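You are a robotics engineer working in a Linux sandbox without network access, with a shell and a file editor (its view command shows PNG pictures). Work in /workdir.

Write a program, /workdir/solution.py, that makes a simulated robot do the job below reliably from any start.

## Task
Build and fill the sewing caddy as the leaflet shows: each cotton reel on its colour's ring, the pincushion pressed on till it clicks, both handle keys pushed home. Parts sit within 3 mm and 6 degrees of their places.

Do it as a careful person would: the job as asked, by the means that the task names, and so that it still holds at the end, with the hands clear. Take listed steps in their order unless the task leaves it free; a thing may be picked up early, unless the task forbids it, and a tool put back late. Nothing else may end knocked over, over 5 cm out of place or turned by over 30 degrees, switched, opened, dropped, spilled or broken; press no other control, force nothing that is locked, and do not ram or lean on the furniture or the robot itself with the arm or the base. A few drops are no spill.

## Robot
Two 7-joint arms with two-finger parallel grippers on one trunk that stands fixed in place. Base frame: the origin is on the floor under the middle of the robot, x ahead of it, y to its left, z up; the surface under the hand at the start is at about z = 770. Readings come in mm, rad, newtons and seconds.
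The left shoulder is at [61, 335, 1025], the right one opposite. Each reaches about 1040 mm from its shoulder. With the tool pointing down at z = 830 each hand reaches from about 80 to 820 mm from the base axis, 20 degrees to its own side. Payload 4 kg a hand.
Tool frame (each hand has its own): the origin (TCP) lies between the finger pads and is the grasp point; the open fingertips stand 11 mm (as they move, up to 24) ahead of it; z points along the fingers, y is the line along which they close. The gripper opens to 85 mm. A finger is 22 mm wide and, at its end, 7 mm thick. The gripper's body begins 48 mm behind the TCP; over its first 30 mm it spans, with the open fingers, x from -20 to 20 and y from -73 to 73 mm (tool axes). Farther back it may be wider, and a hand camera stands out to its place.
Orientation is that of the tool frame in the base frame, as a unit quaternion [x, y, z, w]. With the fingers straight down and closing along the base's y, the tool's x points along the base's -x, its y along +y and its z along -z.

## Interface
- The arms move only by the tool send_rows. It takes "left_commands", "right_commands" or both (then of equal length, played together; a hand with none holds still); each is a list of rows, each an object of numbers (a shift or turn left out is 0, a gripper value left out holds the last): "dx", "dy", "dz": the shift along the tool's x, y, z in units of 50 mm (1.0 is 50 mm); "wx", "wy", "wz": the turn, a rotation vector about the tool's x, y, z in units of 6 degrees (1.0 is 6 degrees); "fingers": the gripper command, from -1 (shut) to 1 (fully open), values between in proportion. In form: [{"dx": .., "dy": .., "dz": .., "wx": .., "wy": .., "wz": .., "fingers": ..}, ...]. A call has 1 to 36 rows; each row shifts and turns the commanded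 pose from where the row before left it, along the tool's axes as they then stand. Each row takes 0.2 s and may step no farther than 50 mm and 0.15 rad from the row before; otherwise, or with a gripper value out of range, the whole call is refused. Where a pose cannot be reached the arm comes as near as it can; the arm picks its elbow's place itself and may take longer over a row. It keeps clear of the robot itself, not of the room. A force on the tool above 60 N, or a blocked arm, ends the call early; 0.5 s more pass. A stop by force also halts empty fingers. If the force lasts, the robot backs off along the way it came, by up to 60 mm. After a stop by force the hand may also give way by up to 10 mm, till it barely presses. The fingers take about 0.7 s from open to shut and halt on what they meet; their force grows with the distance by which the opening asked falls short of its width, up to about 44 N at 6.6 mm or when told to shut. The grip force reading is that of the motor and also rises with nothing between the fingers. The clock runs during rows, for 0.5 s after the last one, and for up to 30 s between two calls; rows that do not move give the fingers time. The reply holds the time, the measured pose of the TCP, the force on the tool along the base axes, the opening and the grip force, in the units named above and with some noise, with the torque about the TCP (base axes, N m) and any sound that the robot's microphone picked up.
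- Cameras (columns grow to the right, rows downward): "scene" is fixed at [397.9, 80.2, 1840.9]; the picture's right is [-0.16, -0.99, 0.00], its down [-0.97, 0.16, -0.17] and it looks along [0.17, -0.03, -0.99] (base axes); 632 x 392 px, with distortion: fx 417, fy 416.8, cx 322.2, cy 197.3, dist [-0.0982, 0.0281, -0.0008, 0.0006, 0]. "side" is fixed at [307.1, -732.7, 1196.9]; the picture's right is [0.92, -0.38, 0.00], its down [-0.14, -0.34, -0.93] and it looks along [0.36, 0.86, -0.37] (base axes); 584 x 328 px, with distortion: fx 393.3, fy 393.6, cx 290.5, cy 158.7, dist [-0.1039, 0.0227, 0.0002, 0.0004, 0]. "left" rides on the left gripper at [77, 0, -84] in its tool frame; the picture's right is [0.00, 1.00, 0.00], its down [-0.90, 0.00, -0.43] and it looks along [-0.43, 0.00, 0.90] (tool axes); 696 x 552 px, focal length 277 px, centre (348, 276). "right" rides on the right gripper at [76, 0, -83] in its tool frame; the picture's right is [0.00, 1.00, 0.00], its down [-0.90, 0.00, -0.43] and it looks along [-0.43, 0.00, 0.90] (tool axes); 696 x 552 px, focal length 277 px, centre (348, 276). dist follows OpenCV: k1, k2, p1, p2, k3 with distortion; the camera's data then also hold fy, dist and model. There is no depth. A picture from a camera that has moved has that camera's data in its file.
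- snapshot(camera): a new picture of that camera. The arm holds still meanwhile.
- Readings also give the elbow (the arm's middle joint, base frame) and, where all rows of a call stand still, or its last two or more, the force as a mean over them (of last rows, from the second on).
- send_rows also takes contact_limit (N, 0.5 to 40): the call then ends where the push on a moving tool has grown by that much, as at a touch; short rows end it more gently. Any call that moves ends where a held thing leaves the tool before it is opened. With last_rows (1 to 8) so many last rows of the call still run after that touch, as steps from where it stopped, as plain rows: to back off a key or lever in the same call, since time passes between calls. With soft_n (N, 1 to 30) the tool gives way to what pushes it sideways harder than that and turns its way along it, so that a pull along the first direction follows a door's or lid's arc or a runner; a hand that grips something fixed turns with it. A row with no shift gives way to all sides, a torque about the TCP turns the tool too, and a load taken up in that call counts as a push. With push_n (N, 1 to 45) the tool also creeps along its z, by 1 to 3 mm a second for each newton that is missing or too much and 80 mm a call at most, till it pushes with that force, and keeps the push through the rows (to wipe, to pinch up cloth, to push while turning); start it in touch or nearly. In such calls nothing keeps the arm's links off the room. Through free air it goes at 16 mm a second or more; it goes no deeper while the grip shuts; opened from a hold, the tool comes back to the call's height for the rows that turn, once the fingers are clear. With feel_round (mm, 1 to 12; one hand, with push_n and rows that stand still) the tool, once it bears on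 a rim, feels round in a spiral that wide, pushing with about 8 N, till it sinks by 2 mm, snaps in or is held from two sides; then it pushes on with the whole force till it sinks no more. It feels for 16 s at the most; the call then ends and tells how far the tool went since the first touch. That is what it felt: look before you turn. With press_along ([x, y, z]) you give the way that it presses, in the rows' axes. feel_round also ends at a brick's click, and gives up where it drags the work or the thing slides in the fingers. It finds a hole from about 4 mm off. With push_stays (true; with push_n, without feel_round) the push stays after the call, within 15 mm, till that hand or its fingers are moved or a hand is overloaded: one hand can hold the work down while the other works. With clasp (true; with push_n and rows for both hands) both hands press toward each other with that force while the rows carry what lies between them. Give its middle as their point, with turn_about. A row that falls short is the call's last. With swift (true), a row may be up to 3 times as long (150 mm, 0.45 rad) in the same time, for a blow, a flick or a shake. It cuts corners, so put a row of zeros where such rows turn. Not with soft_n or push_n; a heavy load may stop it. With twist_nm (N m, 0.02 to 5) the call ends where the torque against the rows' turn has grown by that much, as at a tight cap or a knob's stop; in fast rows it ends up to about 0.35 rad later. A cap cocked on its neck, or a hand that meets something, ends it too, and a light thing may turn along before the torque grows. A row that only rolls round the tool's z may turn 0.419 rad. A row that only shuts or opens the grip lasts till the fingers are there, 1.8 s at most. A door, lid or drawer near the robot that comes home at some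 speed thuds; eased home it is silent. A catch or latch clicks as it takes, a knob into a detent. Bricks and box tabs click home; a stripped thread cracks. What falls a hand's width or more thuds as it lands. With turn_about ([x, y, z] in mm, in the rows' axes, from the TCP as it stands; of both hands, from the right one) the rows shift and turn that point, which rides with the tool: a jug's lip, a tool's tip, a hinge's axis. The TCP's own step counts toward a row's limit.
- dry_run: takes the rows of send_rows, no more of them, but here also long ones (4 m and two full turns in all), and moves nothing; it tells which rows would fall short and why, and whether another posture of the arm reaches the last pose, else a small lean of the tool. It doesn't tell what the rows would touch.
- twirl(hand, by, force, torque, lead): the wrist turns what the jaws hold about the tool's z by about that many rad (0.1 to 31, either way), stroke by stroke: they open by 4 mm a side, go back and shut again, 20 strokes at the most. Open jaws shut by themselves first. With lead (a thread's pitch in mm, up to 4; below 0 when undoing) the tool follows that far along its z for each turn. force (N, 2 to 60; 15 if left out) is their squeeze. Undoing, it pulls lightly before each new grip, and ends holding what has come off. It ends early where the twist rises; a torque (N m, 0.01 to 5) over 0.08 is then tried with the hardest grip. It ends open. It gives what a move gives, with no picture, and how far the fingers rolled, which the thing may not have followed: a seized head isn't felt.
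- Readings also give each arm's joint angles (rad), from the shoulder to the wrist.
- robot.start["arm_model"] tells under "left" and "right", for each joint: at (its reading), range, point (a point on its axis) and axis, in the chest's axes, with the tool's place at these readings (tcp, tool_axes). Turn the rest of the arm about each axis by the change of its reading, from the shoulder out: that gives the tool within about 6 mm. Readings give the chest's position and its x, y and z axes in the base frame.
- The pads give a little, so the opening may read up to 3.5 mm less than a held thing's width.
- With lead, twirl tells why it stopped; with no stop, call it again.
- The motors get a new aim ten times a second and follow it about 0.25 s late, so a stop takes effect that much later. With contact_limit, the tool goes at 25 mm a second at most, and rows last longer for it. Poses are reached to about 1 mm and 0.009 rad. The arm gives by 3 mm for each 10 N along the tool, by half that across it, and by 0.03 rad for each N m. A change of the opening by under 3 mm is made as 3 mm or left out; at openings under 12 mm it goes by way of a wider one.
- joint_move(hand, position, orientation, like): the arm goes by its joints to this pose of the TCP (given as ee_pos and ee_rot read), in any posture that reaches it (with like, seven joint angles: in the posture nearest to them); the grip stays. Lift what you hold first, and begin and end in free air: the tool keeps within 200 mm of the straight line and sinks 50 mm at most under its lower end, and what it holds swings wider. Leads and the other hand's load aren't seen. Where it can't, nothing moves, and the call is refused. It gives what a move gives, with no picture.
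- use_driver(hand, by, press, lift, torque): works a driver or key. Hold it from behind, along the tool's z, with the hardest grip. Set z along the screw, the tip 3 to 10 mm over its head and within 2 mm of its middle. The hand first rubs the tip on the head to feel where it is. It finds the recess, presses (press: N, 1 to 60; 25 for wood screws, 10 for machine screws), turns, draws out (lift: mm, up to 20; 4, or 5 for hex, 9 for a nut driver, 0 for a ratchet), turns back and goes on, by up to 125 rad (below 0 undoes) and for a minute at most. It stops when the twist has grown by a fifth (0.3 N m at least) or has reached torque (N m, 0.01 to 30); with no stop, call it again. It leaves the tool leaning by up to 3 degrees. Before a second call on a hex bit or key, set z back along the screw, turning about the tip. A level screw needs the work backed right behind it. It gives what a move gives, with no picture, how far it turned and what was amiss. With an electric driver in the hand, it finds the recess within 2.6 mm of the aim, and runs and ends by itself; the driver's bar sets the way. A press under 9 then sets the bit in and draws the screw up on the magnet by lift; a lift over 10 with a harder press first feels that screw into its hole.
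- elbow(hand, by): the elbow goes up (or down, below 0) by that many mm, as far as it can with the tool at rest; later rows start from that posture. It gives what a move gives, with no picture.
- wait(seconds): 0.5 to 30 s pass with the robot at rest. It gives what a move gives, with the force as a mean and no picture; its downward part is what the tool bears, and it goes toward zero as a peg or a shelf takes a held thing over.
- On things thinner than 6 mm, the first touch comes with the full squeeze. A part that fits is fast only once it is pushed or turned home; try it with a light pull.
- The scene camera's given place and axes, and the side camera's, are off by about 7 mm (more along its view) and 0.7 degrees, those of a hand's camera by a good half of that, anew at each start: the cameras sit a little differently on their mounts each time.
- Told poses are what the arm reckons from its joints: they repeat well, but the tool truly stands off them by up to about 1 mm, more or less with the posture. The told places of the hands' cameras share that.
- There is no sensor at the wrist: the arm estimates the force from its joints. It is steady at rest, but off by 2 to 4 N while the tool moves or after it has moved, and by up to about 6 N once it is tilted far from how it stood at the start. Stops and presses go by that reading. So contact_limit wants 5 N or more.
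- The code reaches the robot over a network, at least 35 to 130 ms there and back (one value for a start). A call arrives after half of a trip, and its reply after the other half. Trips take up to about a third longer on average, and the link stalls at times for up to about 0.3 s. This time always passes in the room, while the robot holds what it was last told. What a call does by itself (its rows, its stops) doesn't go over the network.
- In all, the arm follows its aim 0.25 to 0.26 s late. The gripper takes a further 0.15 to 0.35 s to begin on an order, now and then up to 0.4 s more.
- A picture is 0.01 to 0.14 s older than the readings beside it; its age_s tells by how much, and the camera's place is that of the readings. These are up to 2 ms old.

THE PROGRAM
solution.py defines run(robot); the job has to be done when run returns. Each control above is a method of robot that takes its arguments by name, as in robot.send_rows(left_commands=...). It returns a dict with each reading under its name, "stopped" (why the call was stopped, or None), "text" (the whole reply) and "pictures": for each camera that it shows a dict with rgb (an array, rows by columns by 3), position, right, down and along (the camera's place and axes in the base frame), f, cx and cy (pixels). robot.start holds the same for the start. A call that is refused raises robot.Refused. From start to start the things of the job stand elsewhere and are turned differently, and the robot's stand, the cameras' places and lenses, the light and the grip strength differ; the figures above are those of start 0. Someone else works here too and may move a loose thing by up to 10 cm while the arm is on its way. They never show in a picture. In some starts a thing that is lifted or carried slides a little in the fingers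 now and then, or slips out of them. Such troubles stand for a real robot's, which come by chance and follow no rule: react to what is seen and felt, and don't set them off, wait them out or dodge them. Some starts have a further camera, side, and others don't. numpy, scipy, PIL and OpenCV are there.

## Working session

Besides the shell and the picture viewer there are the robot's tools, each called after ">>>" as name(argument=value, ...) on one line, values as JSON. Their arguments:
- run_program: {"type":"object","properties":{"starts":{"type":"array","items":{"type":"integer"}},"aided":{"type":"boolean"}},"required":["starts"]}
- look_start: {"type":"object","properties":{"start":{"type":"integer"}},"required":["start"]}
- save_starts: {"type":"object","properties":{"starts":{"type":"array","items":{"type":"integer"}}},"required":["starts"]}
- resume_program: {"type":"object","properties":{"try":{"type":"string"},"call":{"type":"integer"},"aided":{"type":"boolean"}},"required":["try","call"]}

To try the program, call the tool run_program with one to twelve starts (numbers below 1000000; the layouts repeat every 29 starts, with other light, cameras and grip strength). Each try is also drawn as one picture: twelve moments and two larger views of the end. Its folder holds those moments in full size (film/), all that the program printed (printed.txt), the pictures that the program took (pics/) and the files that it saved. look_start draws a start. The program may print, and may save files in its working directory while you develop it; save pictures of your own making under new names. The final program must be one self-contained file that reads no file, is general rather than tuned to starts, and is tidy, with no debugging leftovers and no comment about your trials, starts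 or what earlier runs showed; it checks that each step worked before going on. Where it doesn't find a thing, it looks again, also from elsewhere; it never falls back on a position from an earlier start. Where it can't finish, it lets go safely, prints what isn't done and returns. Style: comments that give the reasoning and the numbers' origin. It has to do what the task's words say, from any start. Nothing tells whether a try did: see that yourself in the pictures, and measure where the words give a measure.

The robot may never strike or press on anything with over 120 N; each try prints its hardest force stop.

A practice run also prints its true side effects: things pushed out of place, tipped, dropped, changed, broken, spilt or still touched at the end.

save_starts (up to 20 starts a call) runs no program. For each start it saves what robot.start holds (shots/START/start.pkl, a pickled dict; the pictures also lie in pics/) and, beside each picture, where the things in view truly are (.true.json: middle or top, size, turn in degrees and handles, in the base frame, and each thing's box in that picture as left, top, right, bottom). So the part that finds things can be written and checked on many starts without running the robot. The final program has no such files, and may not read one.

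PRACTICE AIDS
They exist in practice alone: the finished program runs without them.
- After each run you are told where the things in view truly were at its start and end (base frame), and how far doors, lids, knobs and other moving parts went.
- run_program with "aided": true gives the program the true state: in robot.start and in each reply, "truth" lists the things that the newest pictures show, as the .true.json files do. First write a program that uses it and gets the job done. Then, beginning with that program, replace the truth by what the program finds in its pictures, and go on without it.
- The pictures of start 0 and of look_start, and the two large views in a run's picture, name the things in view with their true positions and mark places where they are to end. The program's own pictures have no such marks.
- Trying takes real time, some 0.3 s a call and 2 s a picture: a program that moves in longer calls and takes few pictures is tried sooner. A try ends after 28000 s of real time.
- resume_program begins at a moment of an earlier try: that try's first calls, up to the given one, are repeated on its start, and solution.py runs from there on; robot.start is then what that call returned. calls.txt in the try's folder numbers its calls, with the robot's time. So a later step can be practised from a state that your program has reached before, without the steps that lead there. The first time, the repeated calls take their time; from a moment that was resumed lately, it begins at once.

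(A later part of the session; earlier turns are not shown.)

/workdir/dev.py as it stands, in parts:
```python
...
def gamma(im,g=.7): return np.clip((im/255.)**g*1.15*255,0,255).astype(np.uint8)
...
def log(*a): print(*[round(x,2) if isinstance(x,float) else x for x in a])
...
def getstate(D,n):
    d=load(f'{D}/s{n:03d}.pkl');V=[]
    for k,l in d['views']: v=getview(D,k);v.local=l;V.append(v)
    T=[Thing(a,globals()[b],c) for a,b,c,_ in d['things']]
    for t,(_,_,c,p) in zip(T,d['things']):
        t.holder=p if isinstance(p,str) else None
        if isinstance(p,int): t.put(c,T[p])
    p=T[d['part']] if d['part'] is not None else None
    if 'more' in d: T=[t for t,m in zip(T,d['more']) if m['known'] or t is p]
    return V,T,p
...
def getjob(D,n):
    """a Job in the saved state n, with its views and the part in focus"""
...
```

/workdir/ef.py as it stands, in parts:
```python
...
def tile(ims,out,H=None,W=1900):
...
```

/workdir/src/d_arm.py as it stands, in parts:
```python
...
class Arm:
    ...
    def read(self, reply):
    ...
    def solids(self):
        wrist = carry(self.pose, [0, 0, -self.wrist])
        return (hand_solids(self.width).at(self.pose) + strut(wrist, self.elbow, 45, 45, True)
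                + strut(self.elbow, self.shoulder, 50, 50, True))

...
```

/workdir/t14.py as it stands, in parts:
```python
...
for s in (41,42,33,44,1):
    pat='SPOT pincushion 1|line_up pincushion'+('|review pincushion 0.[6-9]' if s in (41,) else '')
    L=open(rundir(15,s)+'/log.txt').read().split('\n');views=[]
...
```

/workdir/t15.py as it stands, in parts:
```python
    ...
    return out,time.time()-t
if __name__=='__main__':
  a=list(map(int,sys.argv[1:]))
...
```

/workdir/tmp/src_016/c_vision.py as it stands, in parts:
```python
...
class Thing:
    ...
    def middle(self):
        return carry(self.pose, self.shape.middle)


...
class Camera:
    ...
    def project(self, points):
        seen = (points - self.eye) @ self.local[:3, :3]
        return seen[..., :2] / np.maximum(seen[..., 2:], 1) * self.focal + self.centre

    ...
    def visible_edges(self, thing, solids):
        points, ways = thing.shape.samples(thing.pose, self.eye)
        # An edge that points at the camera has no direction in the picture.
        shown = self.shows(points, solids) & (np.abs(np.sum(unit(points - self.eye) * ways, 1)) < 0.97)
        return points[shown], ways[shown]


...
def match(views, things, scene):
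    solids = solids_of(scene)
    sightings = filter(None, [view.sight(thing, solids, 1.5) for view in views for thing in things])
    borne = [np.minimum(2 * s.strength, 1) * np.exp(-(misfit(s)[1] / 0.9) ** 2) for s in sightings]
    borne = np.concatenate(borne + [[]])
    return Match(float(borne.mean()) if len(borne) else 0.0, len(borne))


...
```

View /workdir/tmp/o.png

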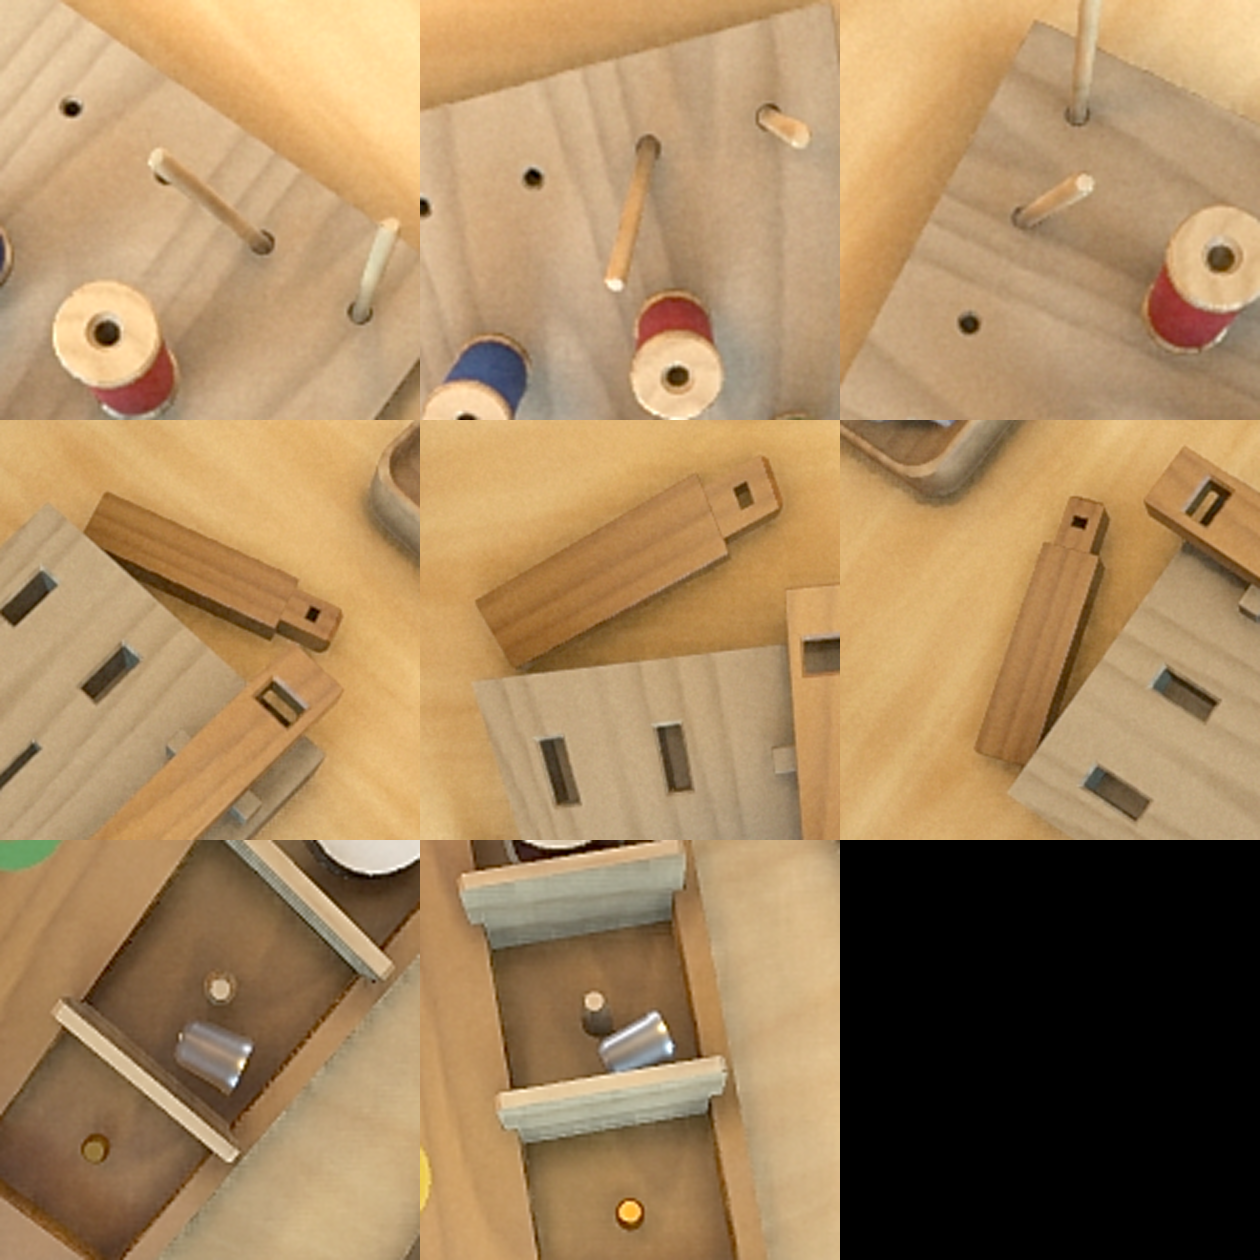

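```bash
cd /workdir && F='TROUBLE|SPOT|plan|DROPP|blocker|GRIP|CHECK|hunt|line_up|DOWN'; echo 65; W=140 ./L 17 65 "$F" | sed -n '5,16p'; grep -n "no clear way" runs/017_start65/log.txt | head -1; echo 64;  W=140 ./L 17 64 "$F" | grep -E 'TROUBLE|hunt|line_up' | awk '{print substr($0,1,75)}' | sed -n '4,50p'; echo 63; W=150 ./L 17 63 "$F" | grep -A9 'pin slipped'; echo 61;  W=150 ./L 17 61 "$F" | grep -B4 -A2 'fell short'
```

```text
65
45:plan divider left tilt 15 w 73 cost 9.2 head 90 
58:GRIP divider 72.9 [ 0.27  0.58 -0.02]
60:DROPPING divider 10
64:TROUBLE the divider slipped out of the left hand call 45
80:SPOT divider 23.9 0.82/338 (667.14 246.94 771.85 | 5.53 -0.01 -0.04) 1 None
81:plan divider left tilt 10 w 36 cost 9.9 head -84 RELAY
95:GRIP divider 35.9 [ 0.29 -0.06  0.6 ]
102:line_up divider base (677.84 106.36 806.11 | 152.05 0.08 0.02) [0.00/0, 0.00/0] held (0.50 0.01 0.04 | 0.11 0.36 0.12) [0.95/70, 0.60/63
107:plan divider right tilt -30 w 73 cost 20.3 head 0 
120:GRIP divider 72.9 [0.29 0.13 0.76]
127:line_up divider base (677.65 106.34 807.26 | 152.20 -0.01 0.06) [0.83/273, 0.86/655] held (-0.27 -1.04 -0.35 | -1.17 -0.25 -0.07) [0.85/
132:DOWN divider 1 [-0.23 -0.14  4.31] short 5
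140:TROUBLE there is no clear way for the right hand call 96
64
67:line_up divider base (554.61 62.08 807.11 | 16.48 0.30 0.31) [0.80/416, 
125:line_up divider base (554.76 62.19 806.88 | 16.42 0.19 0.28) [0.80/407,
157:TROUBLE the ribbon spool slipped out of the right hand call 103
191:line_up ribbon spool base (554.82 62.39 806.83 | 16.52 -0.05 0.12) [0.7
220:line_up thimble base (554.47 62.45 806.72 | 16.52 0.03 0.17) [0.87/440,
254:line_up pincushion base (554.52 62.03 806.66 | 16.48 0.10 0.11) [0.89/3
290:line_up pin base (554.25 62.46 806.90 | 16.46 -0.00 0.11) [0.76/181, 0.
320:line_up pin base (554.33 62.57 807.00 | 16.50 0.10 0.14) [0.79/274, 0.7
352:line_up pin base (554.20 61.87 806.75 | 16.48 0.03 0.15) [0.86/436, 0.8
384:line_up pin base (554.42 62.08 806.81 | 16.58 0.11 0.05) [0.92/467, 0.7
416:line_up pin base (554.29 62.41 806.50 | 16.56 0.07 0.17) [0.91/531, 0.7
448:line_up reel base (555.12 62.15 806.35 | 17.01 0.13 0.01) [0.76/212, 0.
483:TROUBLE the reel slipped out of the right hand call 310
515:line_up reel base (554.36 62.26 806.51 | 16.49 0.06 0.04) [0.76/313, 0.
546:line_up reel base (554.46 62.07 806.63 | 16.50 -0.04 -0.08) [0.81/451, 
577:line_up reel base (554.53 61.91 806.52 | 16.48 -0.00 0.01) [0.89/432, 0
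607:line_up reel base (554.28 62.28 806.28 | 16.50 0.12 0.08) [0.90/426, 0.
639:TROUBLE the left hand fell short of where it was to go call 407
646:line_up upright base (554.28 62.28 806.28 | 16.50 0.12 0.08) [0.13/49, 
651:TROUBLE the left hand fell short of where it was to go call 416
657:line_up upright base (554.28 62.28 806.28 | 16.50 0.12 0.08) [0.16/143,
683:hunt base 0.56/922 (540.05 54.15 806.48 | 13.10 0.15 0.24)
685:line_up upright base (540.17 54.25 806.80 | 13.08 0.10 0.25) [0.81/287,
691:line_up upright base (540.42 54.16 806.97 | 12.93 0.19 0.24) [0.85/266,
724:line_up upright base (540.78 53.08 806.32 | 13.00 0.32 0.16) [0.81/305,
756:line_up handle bar base (539.86 53.06 806.26 | 13.10 0.03 -0.00) [0.80/
789:TROUBLE the key slipped out of the left hand call 510
819:line_up key base (539.97 53.42 806.31 | 12.99 -0.07 0.02) [0.83/137, 0.
869:line_up key base (541.41 53.26 806.93 | 13.22 -0.25 0.11) [0.81/218, 0.
873:line_up key base (541.48 53.25 806.69 | 13.14 0.04 0.16) [0.83/218, 0.8
63
525:TROUBLE the pin slipped out of the right hand call 341
535:SPOT pin 9.0 0.59/132 (658.26 -211.76 815.84 | -90.42 -0.77 0.37) 0 reel rack
536:plan pin right tilt 20 w 6 cost 0.5 head -10 
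548:GRIP pin 6.0 [-0.23  0.25  0.33]
555:line_up pin base (560.97 131.19 806.38 | -58.54 0.16 -0.09) [0.87/498, 0.76/597] held (-2.84 0.77 0.41 | -4.03 0.04 0.11) [0.76/30, 0.52/39]
559:DOWN pin 1 [-0.2  -0.03 19.13] short 0
569:CHECK pin [0.30/49, 0.28/80] (-0.39 0.91 24.77 | -0.00 -0.09 0.10)
577:CHECK pin [0.30/72, 1.00/10] (-0.09 0.35 24.96 | 0.00 -0.04 -0.23)
578:TROUBLE the pin won't go home call 376
579:plan pin left tilt 10 w 6 cost 0.0 head -19 
61
780:line_up reel base (631.42 4.48 806.03 | -34.36 0.02 -0.06) [0.88/439, 0.83/465] held (0.81 -1.25 -1.07 | 0.74 -0.05 -0.25) [0.74/82, 0.83/73]
785:DOWN reel 1 [0.97 0.17 0.94] short 0
792:CHECK reel [0.76/83, 0.81/85] (0.25 -0.15 0.38 | -0.01 0.32 -0.85)
794:plan upright left tilt 30 w 32 cost 8.4 head 86 
798:TROUBLE the left hand fell short of where it was to go call 526
799:plan upright left tilt 30 w 32 cost 8.4 head 86 
808:GRIP upright 32.0 [ 0.13 -0.47  1.05]
```

```bash
cd /workdir && W=200 ./R 17 65 128 141; echo; W=330 ./R 17 64 617 682 | grep -v '^ view\|^review\|slid?'| head -42; echo;  W=200 ./R 17 63 556 563; W=330 ./R 17 61 795 797
```

```text
 . 89 r 1 c8 [711. 130.3 847. ] err [-0.9 0.5 0.7] 0.46 F [-0.5 1.3 0.7] w 72.9 27.5 room 6 elb 59 q [ 1.1 1.4 0.8 0.5 0.2 1.2 -1.6] t 163.2 266 
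 . 90 r 1 c8 [712.4 129.6 841.6] err [ 0.5 -0.2 -0.7] 0.25 F [-0.3 2. 1.1] w 72.9 28.0 room 5 elb 56 q [ 1.1 1.5 0.8 0.4 0.2 1.2 -1.6] t 164.0 267 
 . 91 r 1 c8 [711.8 129.6 842.9] err [-0.1 -0.2 0.6] 0.24 F [0.4 1.1 0.4] w 72.9 27.4 room 7 elb 60 q [ 1.1 1.4 0.8 0.5 0.2 1.2 -1.6] t 164.8 268 
 . 92 r 9 c6 [711.8 129.8 824.6] err [-0.1 -0. 0.3] 0.32 F [-0.6 2. 2.4] w 72.9 27.9 room 3 elb 54 q [ 1.1 1.5 0.8 0.4 0.2 1.2 -1.6] t 167.2 272 
DOWN divider 1 [-0.23 -0.14 4.31] short 5
 . 93 r 1 [712.8 129.7 823.5] F [-0.8 2.4 1.2] w 79.9 0.1 room 2 elb 52 q [ 1.1 1.5 0.8 0.4 0.2 1.2 -1.6] t 168.4 274 
 . 94 r 4 [712.1 129.3 853.4] err [-0.7 -0.4 0.9] 0.16 F [-0.6 0.8 0.4] w 79.9 0.0 room 5 elb 56 q [ 1.1 1.4 0.8 0.4 0.2 1.2 -1.6] t 169.9 275 
 view 27 left
 view 28 right
CHECK divider [0.76/24, 0.81/62] (0.25 -0.28 -0.61 | 0.01 0.01 -0.08)
===== divider
plan divider left tilt 10 w 5 cost 1.3 head 0 
TROUBLE there is no clear way for the right hand call 96
plan divider left tilt 10 w 5 cost 1.3 head 0 

CHECK reel [0.69/90, 0.73/83] (0.29 0.91 0.04 | -0.00 0.50 -0.48)
===== upright
plan upright left tilt 15 w 12 cost 0.7 head -17 
 . 396 l 25 [676.5 374.4 950.9] err [ 0.3 -0.3 -0.2] 0.15 F [-0.9 -1.2 -0.3] w 22.1 0.0 room 97 elb 9 q [-0.1 0.6 -0. 1.3 -0.1 1. 0.5] t 667.5 1468 
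 . 398 l 3 [749.2 350.6 964.6] err [-0.7 0.2 -0.8] 0.29 F [-0.9 -0.9 -0.6] w 22.1 0.1 room 60 elb 8 q [-0.1 0.8 -0. 0.9 -0.1 1.2 0.4] t 669.0 1471 
 . 400 l 6 c10 [749.6 351.9 905.8] err [0.4 0.3 0.2] 0.05 F [-0.3 -1.5 0.1] w 22.1 0.0 room 79 elb 8 q [-0.1 0.9 -0. 1. -0.1 1. 0.4] t 672.1 1475 
 . 401 l 1 c8 [749.7 351.1 901.4] err [ 0.5 -0.5 -0.2] 0.05 F [-0.3 -1.4 -0.1] w 22.1 0.1 room 81 elb 8 q [-0.1 0.9 -0. 1. -0.1 1. 0.4] t 672.9 1476 
 . 402 l 1 [749.7 351.1 901.6] F [-0.3 -1.5 0.1] w 12.2 38.9 room 81 elb 8 q [-0.1 0.9 -0. 1. -0.1 1. 0.4] t 674.3 1478 
GRIP upright 12.2 [ 0.52 -0.46 0.03]
 . 403 l 6 [749.4 351.1 936.8] err [-0.3 0. 0.2] 0.16 F [-0.3 -1.5 -1.3] w 12.2 38.3 room 70 elb 8 q [-0.1 0.8 -0. 1. -0.1 1.1 0.4] t 676.1 1481 
DROPPING upright 5
 . 404 l 9 [715.1 239.3 969.7] err [ 44. 140.4 25.1] 31.65 F [-0.7 -1.2 -1.4] w 19.8 0.1 room 78 elb 25 q [-0. 0.8 -0.1 1. -0.1 1.2 0.7] t 678.5 1485 
 . 405 l 1 [715.2 239.4 969.6] F [-1. -0.7 -0.5] w 12.2 38.3 room 78 elb 25 q [-0. 0.8 -0.1 1. -0.1 1.2 0.7] t 679.9 1487 
 . 406 r 18 [ 458.4 -430.3 1041.2] err [-1.7 -0.1 1.2] 0.53 F [ 0. 3.3 -2.7] w 36.8 0.0 room 63 elb 11 q [-0.1 0.3 0.2 1.6 -0.1 1.3 0.1] t 684.3 1497 
 . 407 l 8 [671.1 95.2 960.4] err [ 0. -3.7 15.8] 0.82 F [-1.9 -2.5 19.2] w 12.2 38.7 room 71 elb 45 q [ 0.1 0.8 -0.3 1. -0. 1.2 1. ] t 686.6 1503 
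TROUBLE the left hand fell short of where it was to go call 407
 . 408 l 22 [ 422.8 -259.9 924.6] err [ 3.8 -1.7 5.1] 1.04 F [ 1.4 -3.8 19.1] w 12.2 38.9 room 84 elb 21 q [ 1. 0.8 -0.1 1. 0.1 1. -0. ] t 691.7 1521 
 . 409 l 2 [ 420.6 -259.4 924.3] err [ 1.6 -1.2 4.8] 0.83 F [ 3.6 -5.5 23.6] w 12.2 38.4 room 85 elb 21 q [ 1. 0.8 -0.1 1. 0.1 1. -0. ] t 692.7 1523 
 . 410 r 22 [ 359.5 -366. 941.5] err [ 0.2 -0.4 -0.2] 0.49 F [-1.9 4. 0.9] w 36.8 0.0 room 41 elb 60 q [-0.6 0.5 0.5 2.3 -1. 1.4 -0.3] t 697.9 1533 
line_up upright base (554.28 62.28 806.28 | 16.50 0.12 0.08) [0.13/49, 0.38/380] held (-23.81 21.14 -0.19 | 17.53 0.44 0.45) [0.43/52, 0.71/153]
 . 413 l 22 [670.1 97.8 963.4] err [-2.8 2.7 -9.8] 1.65 F [-1.4 -1.8 8.8] w 12.5 38.7 room 89 elb 74 q [-0.1 0.8 -0.5 1.2 -0.2 1. 1.1] t 704.4 1551 
 . 414 l 0 {'elbow': 74} [670.3 98. 963.4] F [-1.8 -1.9 9.2] w 12.5 39.0 room 89 elb 56 q [-0. 0.8 -0.3 1.2 -0.3 1. 1.2] t 705.5 1557 
 . 415 r 22 [ 460.3 -430.3 1038.5] err [ 0.2 -0.1 -1.5] 0.13 F [-2.4 3.7 0.3] w 36.8 0.0 room 65 elb 8 q [-0.1 0.3 0.2 1.6 -0. 1.3 0.1] t 710.6 1585 
 . 416 l 2 [672.3 96.7 964.8] err [-0.6 1.6 -8.4] 0.62 F [-1. -0.7 -0.5] w 12.2 38.5 room 90 elb 57 q [-0. 0.8 -0.4 1.2 -0.3 1. 1.2] t 711.6 1589 
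TROUBLE the left hand fell short of where it was to go call 416
 . 417 l 23 [ 420.6 -259.9 950.1] err [-1.5 0.6 2. ] 0.37 F [-1.1 -1.5 -1.9] w 12.2 39.6 room 57 elb 50 q [ 1.4 0.7 0.4 1.4 0.1 0.6 -0.7] t 717.0 1598 
 . 418 r 20 [ 384.2 -375.6 938.8] err [-0. -0.1 -0.1] 0.14 F [-1.4 3.8 1.2] w 36.8 0.1 room 63 elb 58 q [-0.6 0.6 0.4 2. -0.9 1.5 -0.3] t 721.7 1604 
line_up upright base (554.28 62.28 806.28 | 16.50 0.12 0.08) [0.16/143, 0.44/375] held (-1.33 2.68 0.27 | -2.02 -0.52 -0.62) [0.29/56, 0.74/159]
 . 421 l 2 c8 [ 422.2 -260.2 933.8] err [ 0.1 0.8 -0.6] 0.16 F [-1.7 -1. -1.2] w 12.2 38.6 room 62 elb 47 q [ 1.3 0.7 0.3 1.3 0.1 0.7 -0.7] t 724.9 1614 
 . 422 l 8 c5 [ 421.6 -262.2 926.6] err [-0.5 -1.2 4.2] 0.09 F [-1.2 -1.3 0.4] w 12.2 38.2 room 60 elb 48 q [ 1.3 0.7 0.4 1.3 0.1 0.7 -0.7] t 727.5 1617 ['stopped in row 8 (left hand): CONTACT']
 . 423 l 1 [ 421.8 -261. 926.9] F [-0.9 -1. -0.7] w 19.2 0.1 room 62 elb 48 q [ 1.3 0.7 0.3 1.3 0.1 0.7 -0.7] t 728.6 1618 
 . 424 l 4 [ 421.7 -261.2 958.5] err [-0.1 -0.2 -0.1] 0.04 F [-1.2 -1.2 -0.5] w 19.2 0.2 room 62 elb 44 q [ 1.3 0.7 0.3 1.3 0.1 0.7 -0.7] t 730.0 1619 
plan upright left tilt 30 w 12 cost 2.4 head -30 
 . 425 l 2 [ 414.8 -258.9 958.3] err [-0.2 -0.2 -0.2] 0.67 F [-1.6 -0.8 0.5] w 22.1 0.1 room 54 elb 45 q [ 1.4 0.7 0.4 1.3 0.1 0.7 -0.7] t 731.7 1621 
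 . 427 l 6 c10 [ 414.8 -258.1 898.3] err [-0.1 0.1 -0.5] 0.14 F [-0.3 0.4 -0.5] w 22.1 0.0 room 59 elb 46 q [ 1.3 0.8 0.3 1.4 0.1 0.6 -0.7] t 734.9 1625 
 . 428 l 1 c8 [ 414.5 -258.9 895.2] err [-0.4 -0.7 0.4] 0.14 F [-0.6 -0.7 -0.6] w 22.1 0.0 room 58 elb 46 q [ 1.3 0.8 0.3 1.4 0.1 0.6 -0.7] t 735.6 1626 
 . 429 l 1 c8 [ 414.6 -257.5 894.8] err [-0.3 0.7 0. ] 0.14 F [-0.8 -0.5 -0.7] w 22.1 0.1 room 58 elb 47 q [ 1.3 0.8 0.3 1.4 0.1 0.6 -0.7] t 736.4 1626 
 . 430 l 1 [ 415.6 -257.9 894.5] F [-0.5 -0.2 -0.6] w 12.2 38.7 room 60 elb 46 q [ 1.3 0.8 0.3 1.4 0.1 0.6 -0.7] t 737.6 1628 
GRIP upright 12.2 [ 0.69 0.27 -0.26]
 . 431 l 5 [ 415. -258.1 919.7] err [-0.6 -0.2 0.2] 0.16 F [ 0.3 -0.5 -1.7] w 12.2 38.8 room 64 elb 43 q [ 1.3 0.7 0.3 1.4 0.1 0.6 -0.6] t 739.2 1630 
 . 432 l 21 [671.2 101.3 944.9] err [ 0.9 -0.2 0.4] 0.39 F [-0.2 0.3 -2.3] w 12.2 38.6 room 94 elb 75 q [-0.1 0.8 -0.5 1.2 -0.2 0.9 1.2] t 744.1 1638 
 . 433 l 0 {'elbow': 75} [671.4 101.2 945.3] F [ 0. -0.3 -1.9] w 12.2 38.7 room 93 elb 66 q [-0.1 0.8 -0.4 1.2 -0.2 0.9 1.2] t 745.1 1640 

 . 361 r 2 c8 [576.2 195.8 896.5] err [-0.1 -0.4 0.1] 0.31 F [ 2.7 -1.7 1.3] w 6.0 37.9 room 49 elb 29 q [ 0.7 1. -0.2 0.8 0.2 1.1 -0.2] t 709.7 1473 
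 . 362 r 1 c8 [576.3 195.7 892. ] err [ 0. -0.5 -0.4] 0.20 F [ 1.7 -0.3 0.2] w 6.0 36.9 room 51 elb 30 q [ 0.7 1. -0.2 0.8 0.2 1.1 -0.2] t 710.5 1475 
 . 363 r 11 c6 [576.2 195.9 885. ] err [-0.1 -0.3 20.1] 0.20 F [ 2.2 -1. 3.1] w 6.0 38.5 room 52 elb 30 q [ 0.7 1. -0.2 0.8 0.2 1. -0.2] t 712.5 1479 ['stopped in row 8 (right hand): CONTACT']
DOWN pin 1 [-0.2 -0.03 19.13] short 0
 . 364 r 3 {'push_n': 12} [576.6 196.3 884.8] F [ 0.8 -2.3 11. ] w 6.0 37.8 room 52 elb 30 q [ 0.7 1. -0.2 0.8 0.2 1. -0.2] t 713.7 1481 
CAUGHT [ 0.16 0.53 18.93]
 . 365 r 5 c12 [581.6 200.8 883.1] err [ 5. 4.5 18.2] 1.44 F [2.3 0.2 2.6] w 6.0 38.1 room 54 elb 30 q [ 0.7 1. -0.2 0.9 0.2 1. -0.2] t 715.5 1485 ['stopped in row 5 (right hand): CONTACT']
 . 366 r 4 {'push_n': 9} [582. 201.2 882.9] F [ 1.9 -0.7 8.3] w 6.0 38.1 room 54 elb 29 q [ 0.7 1. -0.2 0.9 0.2 1. -0.2] t 716.9 1488 
 . 524 r 19 [ 461. -431.8 1038.8] err [ 0.8 -1.7 -1.2] 0.26 F [ 0.1 -0.2 0. ] w 36.8 0.1 room 65 elb 10 q [-0.1 0.3 0.2 1.6 -0.1 1.3 0.1] t 956.7 1945 
 . 525 l 36 [522.2 231.4 915.1] err [-184.7 11. 1.4] 110.11 F [-2.2 0.3 0.7] w 42.0 0.0 room -28 elb 47 q [-0.1 1.1 -0.4 0.7 -0. 2. 2.6] t 961.0 1953 ['left hand out of reach, approached as far as the arm can: row 17 (row 17: joint 6 at its end (1 is at the shoulder); short by 1.0 mm and 0.105 rad)']
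 . 526 l 36 [523.5 231.5 920.8] err [-183.4 11.1 7.1] 110.40 F [-1.6 -0.6 0.5] w 42.0 0.0 room -28 elb 48 q [-0.1 1.1 -0.4 0.7 -0.1 2.1 2.6] t 961.9 1955 ['left hand out of reach, approached as far as the arm can: row 1 (row 1: joint 6 at its end (1 is at the shoulder); short by 19.0 mm and 0.017 rad)']
```

```bash
cd /workdir && python3 - <<'EOF'
import dev,re
from dev import *
dev.log=lambda *a:None
ims=[]
def views_before(D,line):
    L=open(D+'/log.txt').read().split('\n')[:line]
    for n in [int(l.split()[1]) for l in L if l.startswith('   view')][::-1]:
        try: return n,getjob(D,n)
        except FileNotFoundError: pass
for f in sorted(glob.glob('runs/01[3-7]_*/log.txt')):
    D=f[:-8]
    for i,l in enumerate(open(f),1):
        if l.startswith('SPOT pincushion') and float(l.split()[2])>3 and not ('57' in D and i>500):
            try: n,(j,V,p)=views_before(D,i)
            except Exception as e: continue
            v=max(V,key=lambda v:len(v.visible_edges(p,p.solids())[0]));P=p.middle();R=45;u=np.clip(v.project(P),R,v.size-R).astype(int)
            im=cv2.resize(gamma(v.rgb[u[1]-R:u[1]+R,u[0]-R:u[0]+R,::-1]),(210,210),interpolation=cv2.INTER_CUBIC)
            cv2.putText(im,f'{D[5:].replace("start","")} s{n} r{p.kind.rests.index(p.rest)}',(2,14),0,.5,(255,255,255),1);ims.append(im)
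tile(ims,'tmp/o.png',W=1270)
EOF
```

```text
Traceback (most recent call last):
  File "<stdin>", line 13, in <module>
ValueError: could not convert string to float: '0.61/36'
```

View /workdir/tmp/o.png

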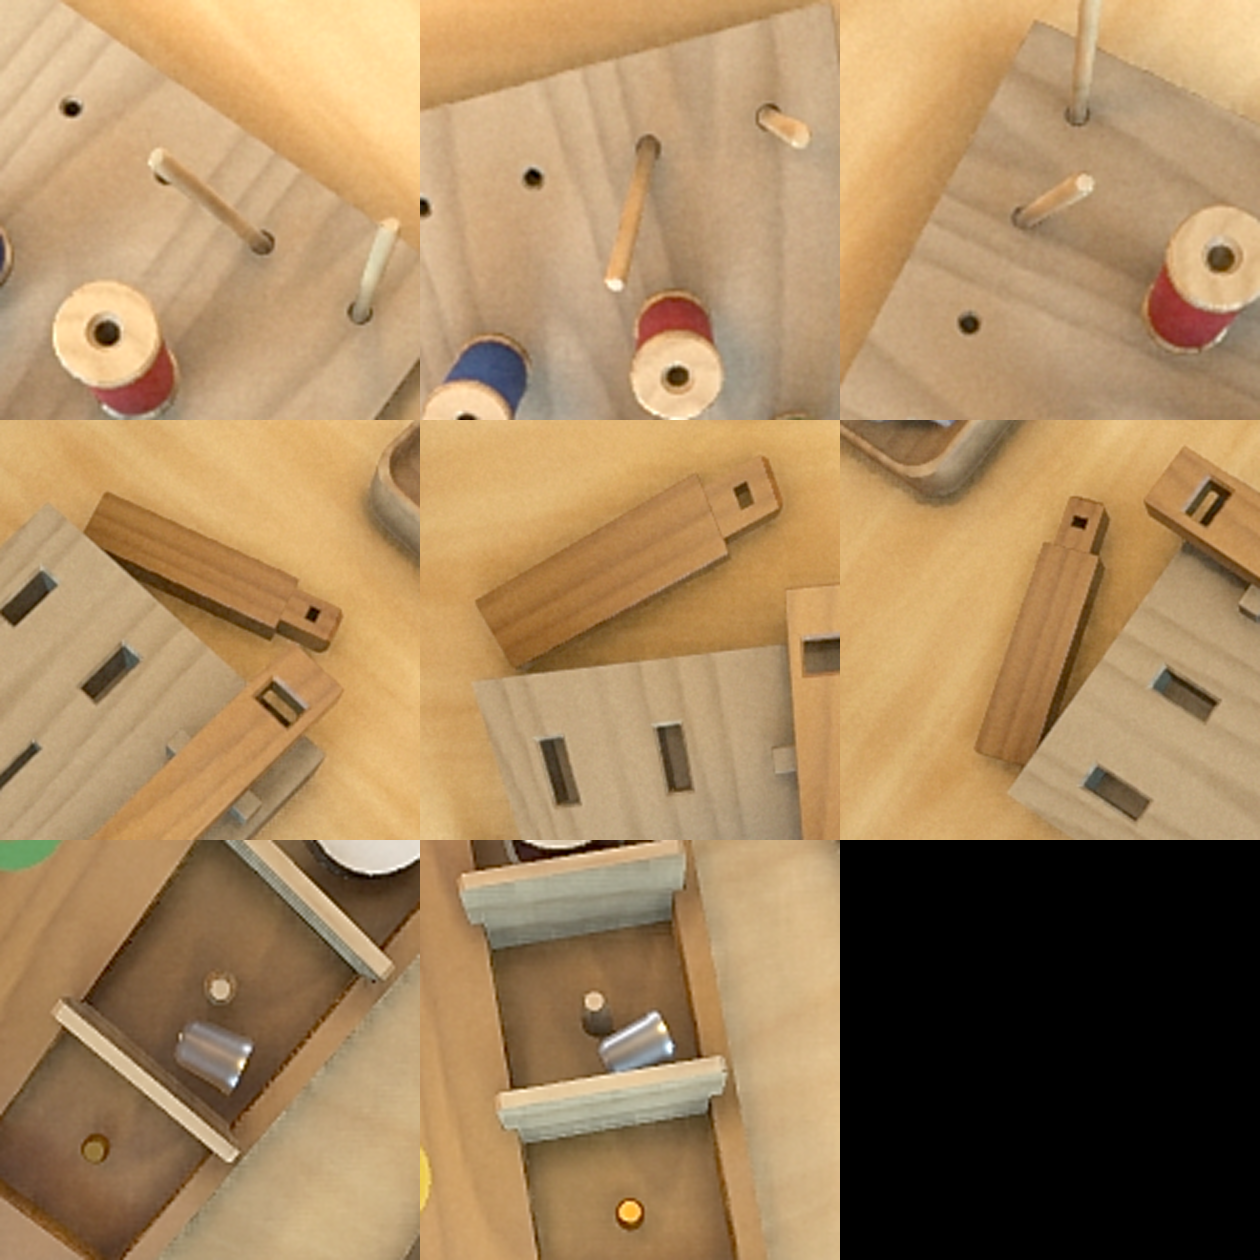

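```bash
cd /workdir && cat > spots.py <<'EOF'
import dev,re,os
from dev import *
dev.log=lambda *a:None
def events(pattern='runs/01[5-9]_*/log.txt'):
    """(dir, state, line, name, worth, text) of each SPOT"""
    out=[]
    for f in sorted(glob.glob(pattern)):
        D='/workdir/'+f[:-8];views=[]
        for i,l in enumerate(open(f),1):
            if '017_start57' in D and i>500: break
            if l.startswith('   view'): views.append(int(l.split()[1]))
            m=re.match(r'SPOT (\D+) ([\d.]+) ',l)
            if m:
                n=next(n for n in views[::-1] if os.path.exists(f'{D}/s{n:03d}.pkl'))
                out.append((D,n,i,m[1],float(m[2]),l.strip()))
    return out
def crop(j,V,p,label,R=45,S=210):
    v=max(V,key=lambda v:len(v.visible_edges(p,p.solids())[0]));P=p.middle();u=np.clip(v.project(P),R,v.size-R).astype(int)
    im=cv2.resize(gamma(v.rgb[u[1]-R:u[1]+R,u[0]-R:u[0]+R,::-1]),(S,S),interpolation=cv2.INTER_CUBIC)
    cv2.putText(im,label,(2,14),0,.5,(255,255,255),1);return im
if __name__=='__main__':
    ims=[]
    for D,n,i,name,worth,l in events():
        if name==sys.argv[1] and worth>3:
            j,V,p=getjob(D,n);ims.append(crop(j,V,p,f'{D.split("/")[-1][1:].replace("start","")} s{n} r{p.kind.rests.index(p.rest)}'))
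    tile(ims,'tmp/o.png',W=1270)
EOF
python3 spots.py pincushion
```

```text
(no output)
```

View /workdir/tmp/o.png

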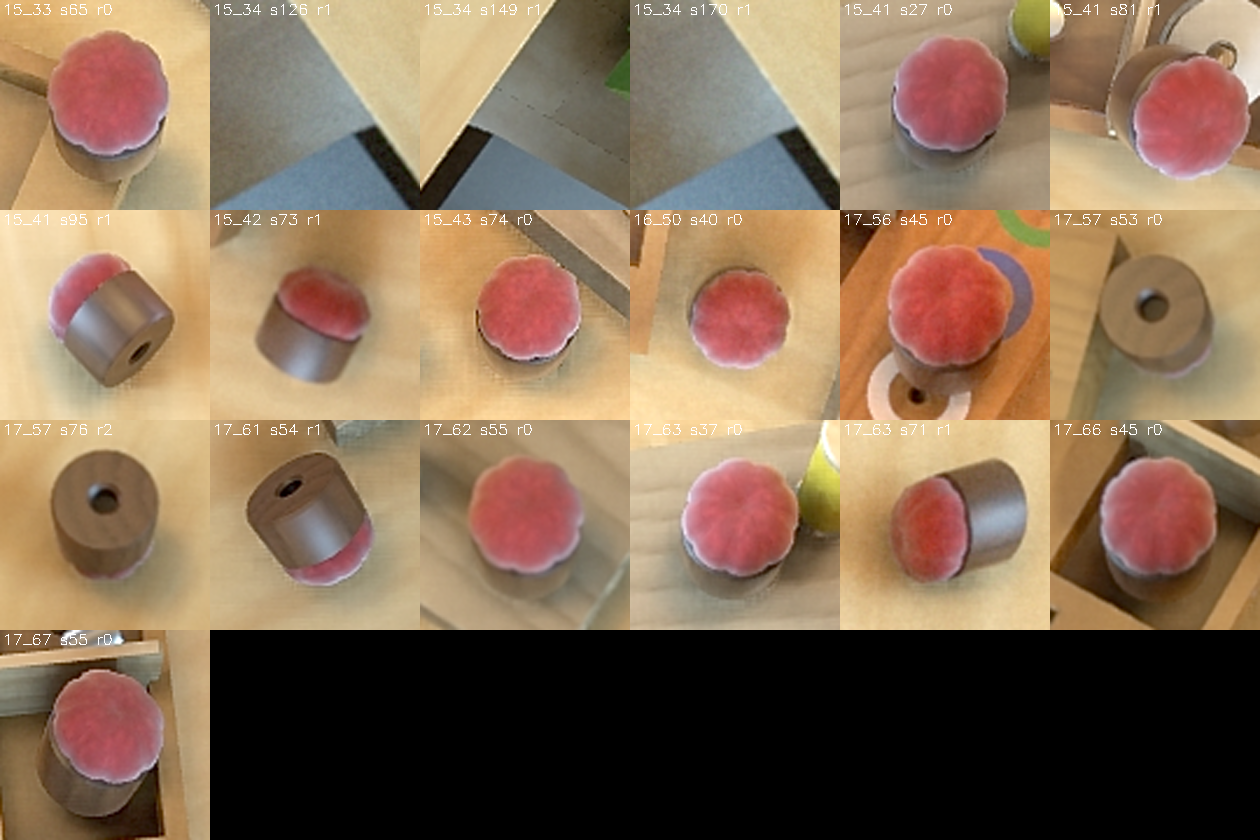

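```bash
cd /workdir; wc -l src/*; cat build.sh; cat src/a_geometry.py
```

```text
   194 src/a_geometry.py
   146 src/b_kit.py
   314 src/c_vision.py
   191 src/d_arm.py
   166 src/e_steps.py
   289 src/f_room.py
   385 src/g_look.py
   344 src/h_job.py
    79 src/z_dev.py
  2108 total
#!/bin/bash
cd /workdir
if [ "$1" = final ]; then cat src/[a-y]_*.py | grep -v '#dev$' > solution.py; else cat src/[a-z]_*.py > solution.py; fi
python -m pyflakes solution.py 2>/dev/null; python -c "import ast;ast.parse(open('solution.py').read())"; wc -l solution.py
"""Builds and fills the sewing caddy in the order of its leaflet.

Every part is known by its shape.  Its pose comes from fitting the shape's edges to the hand
cameras' pictures.  One hand carries a part, the other watches it from the side, so that the part
is lined up with its seat as it lies in the fingers at that moment.  Units: mm, degrees, newtons.
"""
import contextlib
import itertools
import math
from dataclasses import dataclass, field, replace

import cv2
import numpy as np
from scipy.optimize import linear_sum_assignment
from scipy.spatial.transform import Rotation

UP = np.array([0.0, 0.0, 1.0])


class Trouble(Exception):
    """A step did not work; the message says what was seen or felt."""


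class Stuck(Trouble):
    """Trying again at once is no use."""


# ---------------------------------------------------------------- poses (4 x 4 matrices)

def frame(x=0.0, y=0.0, z=0.0, yaw=0.0, pitch=0.0, roll=0.0):
    """A pose: turned about z, then about its new y, then about its new x."""
    pose = np.eye(4)
    pose[:3, :3] = Rotation.from_euler("ZYX", [yaw, pitch, roll], degrees=True).as_matrix()
    pose[:3, 3] = x, y, z
    return pose


def twist(step):
    """The pose that shifts by step[:3] and turns by the rotation vector step[3:] (rad)."""
    pose = np.eye(4)
    pose[:3, :3] = Rotation.from_rotvec(step[3:]).as_matrix()
    pose[:3, 3] = step[:3]
    return pose


def inverse(pose):
    back = np.eye(4)
    back[:3, :3] = pose[:3, :3].T
    back[:3, 3] = -pose[:3, :3].T @ pose[:3, 3]
    return back


def carry(pose, points):
    return np.asarray(points, float) @ pose[:3, :3].T + pose[:3, 3]


def shifted(pose, shift):
    moved = pose.copy()
    moved[:3, 3] += shift
    return moved


def unit(vectors):
    return vectors / (np.linalg.norm(vectors, axis=-1, keepdims=True) + 1e-12)


def turn_between(a, b):
    """The rotation vector (rad, in a's axes) that takes pose a to pose b."""
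    return Rotation.from_matrix(a[:3, :3].T @ b[:3, :3]).as_rotvec()


def angle_between(a, b):
    cosine = (np.sum(a[:3, :3] * b[:3, :3]) - 1) / 2
    return math.degrees(math.acos(min(1.0, max(-1.0, cosine))))


def distance(a, b):
    return float(np.linalg.norm(a[:3, 3] - b[:3, 3]))


def wrap(degrees):
    return (degrees + 180) % 360 - 180


def tool(heading, tilt, place=(0, 0, 0)):
    """A hand with its closing axis level and its camera on the side that heading names.

    With tilt 0 the fingers point straight down; a positive tilt swings them toward the heading.
    """
    return frame(*place, yaw=heading, pitch=-tilt, roll=180)


def heading_of(pose):
    return math.degrees(math.atan2(pose[0, 1], -pose[1, 1]))


def tilt_of(pose):
    return math.degrees(math.atan2(pose[2, 0], -pose[2, 2]))


# ---------------------------------------------------------------- solids

class Solids:
    """Boxes and cylinders, for clearances and lines of sight."""

    def __init__(self, poses=(), halves=(), rounds=()):
        self.poses = np.array(poses, float).reshape(-1, 4, 4)
        self.halves = np.array(halves, float).reshape(-1, 3)
        self.rounds = np.array(rounds, bool)

    def __add__(self, other):
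        return Solids(np.concatenate([self.poses, other.poses]),
                      np.concatenate([self.halves, other.halves]),
                      np.concatenate([self.rounds, other.rounds]))

    def at(self, pose):
        return Solids(pose @ self.poses, self.halves, self.rounds)

    def gap(self, points, most=40.0):
        """The least distance of the points from the solids (below 0 inside), up to most."""
        centres, axes = self.poses[:, :3, 3], self.poses[:, :3, :3]
        extents = np.einsum("nij,nj->ni", np.abs(axes), self.halves) + most
        near = np.all((centres + extents > points.min(0)) & (centres - extents < points.max(0)), 1)
        least = most
        for i in np.flatnonzero(near):
            out = np.abs((points - centres[i]) @ axes[i])
            if self.rounds[i]:
                out[:, 0], out[:, 1] = np.hypot(out[:, 0], out[:, 1]), 0
            out -= self.halves[i]
            worst = np.maximum(np.maximum(out[:, 0], out[:, 1]), out[:, 2])
            if worst.min() < 0:
                least = min(least, worst.min())
            elif worst.min() < least:
                least = min(least, np.linalg.norm(np.maximum(out[worst < least], 0), axis=1).min())
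        return float(least)

    def hide(self, eye, points, grow=-0.3):
        """Which points the solids hide from the eye; shrunk a little, none hides its own edges."""
        hidden = np.zeros(len(points), bool)
        rays = points - eye
        lengths = np.linalg.norm(rays, axis=1)
        rays = rays / lengths[:, None]
        for pose, half, is_round in zip(self.poses, self.halves + grow, self.rounds):
            offset = pose[:3, 3] - eye
            passing = np.flatnonzero(offset @ offset - (rays @ offset) ** 2 < half @ half)
            if not len(passing):
                continue
            start, ways = -offset @ pose[:3, :3], rays[passing] @ pose[:3, :3] + 1e-9
            first, last = (-half - start) / ways, (half - start) / ways
            enter, leave = np.minimum(first, last).max(1), np.maximum(first, last).min(1)
            if is_round:
                a, b = np.sum(ways[:, :2] ** 2, 1), ways[:, :2] @ start[:2]
                root = np.sqrt(np.maximum(b * b - a * (start[:2] @ start[:2] - half[0] ** 2), 0))
                enter, leave = np.maximum(enter, (-b - root) / a), np.minimum(leave, (root - b) / a)
            hidden[passing] |= (enter < leave) & (enter > 0) & (enter < lengths[passing])
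        return hidden

    def skin(self, spacing):
        """Points on the surfaces; large solids get fewer."""
        points = []
        for pose, half, is_round in zip(self.poses, self.halves, self.rounds):
            step = max(spacing, np.sort(half)[1] / 2)
            ticks = [np.linspace(-h, h, math.ceil(2 * h / step) + 1) for h in half]
            grid = np.stack(np.meshgrid(*ticks), -1).reshape(-1, 3)
            grid = grid[np.any(np.abs(grid) > half - 1e-6, 1)]
            if is_round:
                grid[:, :2] = unit(grid[:, :2]) * np.abs(grid[:, :2]).max(1, keepdims=True)
            points.append(carry(pose, grid))
        return np.vstack(points)


def box(x0, x1, y0, y1, z0, z1):
    centre = frame((x0 + x1) / 2, (y0 + y1) / 2, (z0 + z1) / 2)
    return Solids([centre], [np.abs([x1 - x0, y1 - y0, z1 - z0]) / 2], [False])


def cylinder(radius, z0, z1, x=0.0, y=0.0):
    return Solids([frame(x, y, (z0 + z1) / 2)], [(radius, radius, (z1 - z0) / 2)], [True])


def strut(a, b, half_x, half_y, is_round=False):
    """A solid from point a to point b; its x axis stays as near to the frame's x as it can."""
    a, b = np.array(a, float), np.array(b, float)
    along = unit(b - a)
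    across = unit(np.cross(along, [1, 0, 1e-6]))
    pose = np.eye(4)
    pose[:3] = np.column_stack([np.cross(across, along), across, along, (a + b) / 2])
    return Solids([pose], [(half_x, half_y, np.linalg.norm(b - a) / 2)], [is_round])


def joined(solids):
    return sum(solids, Solids())
```

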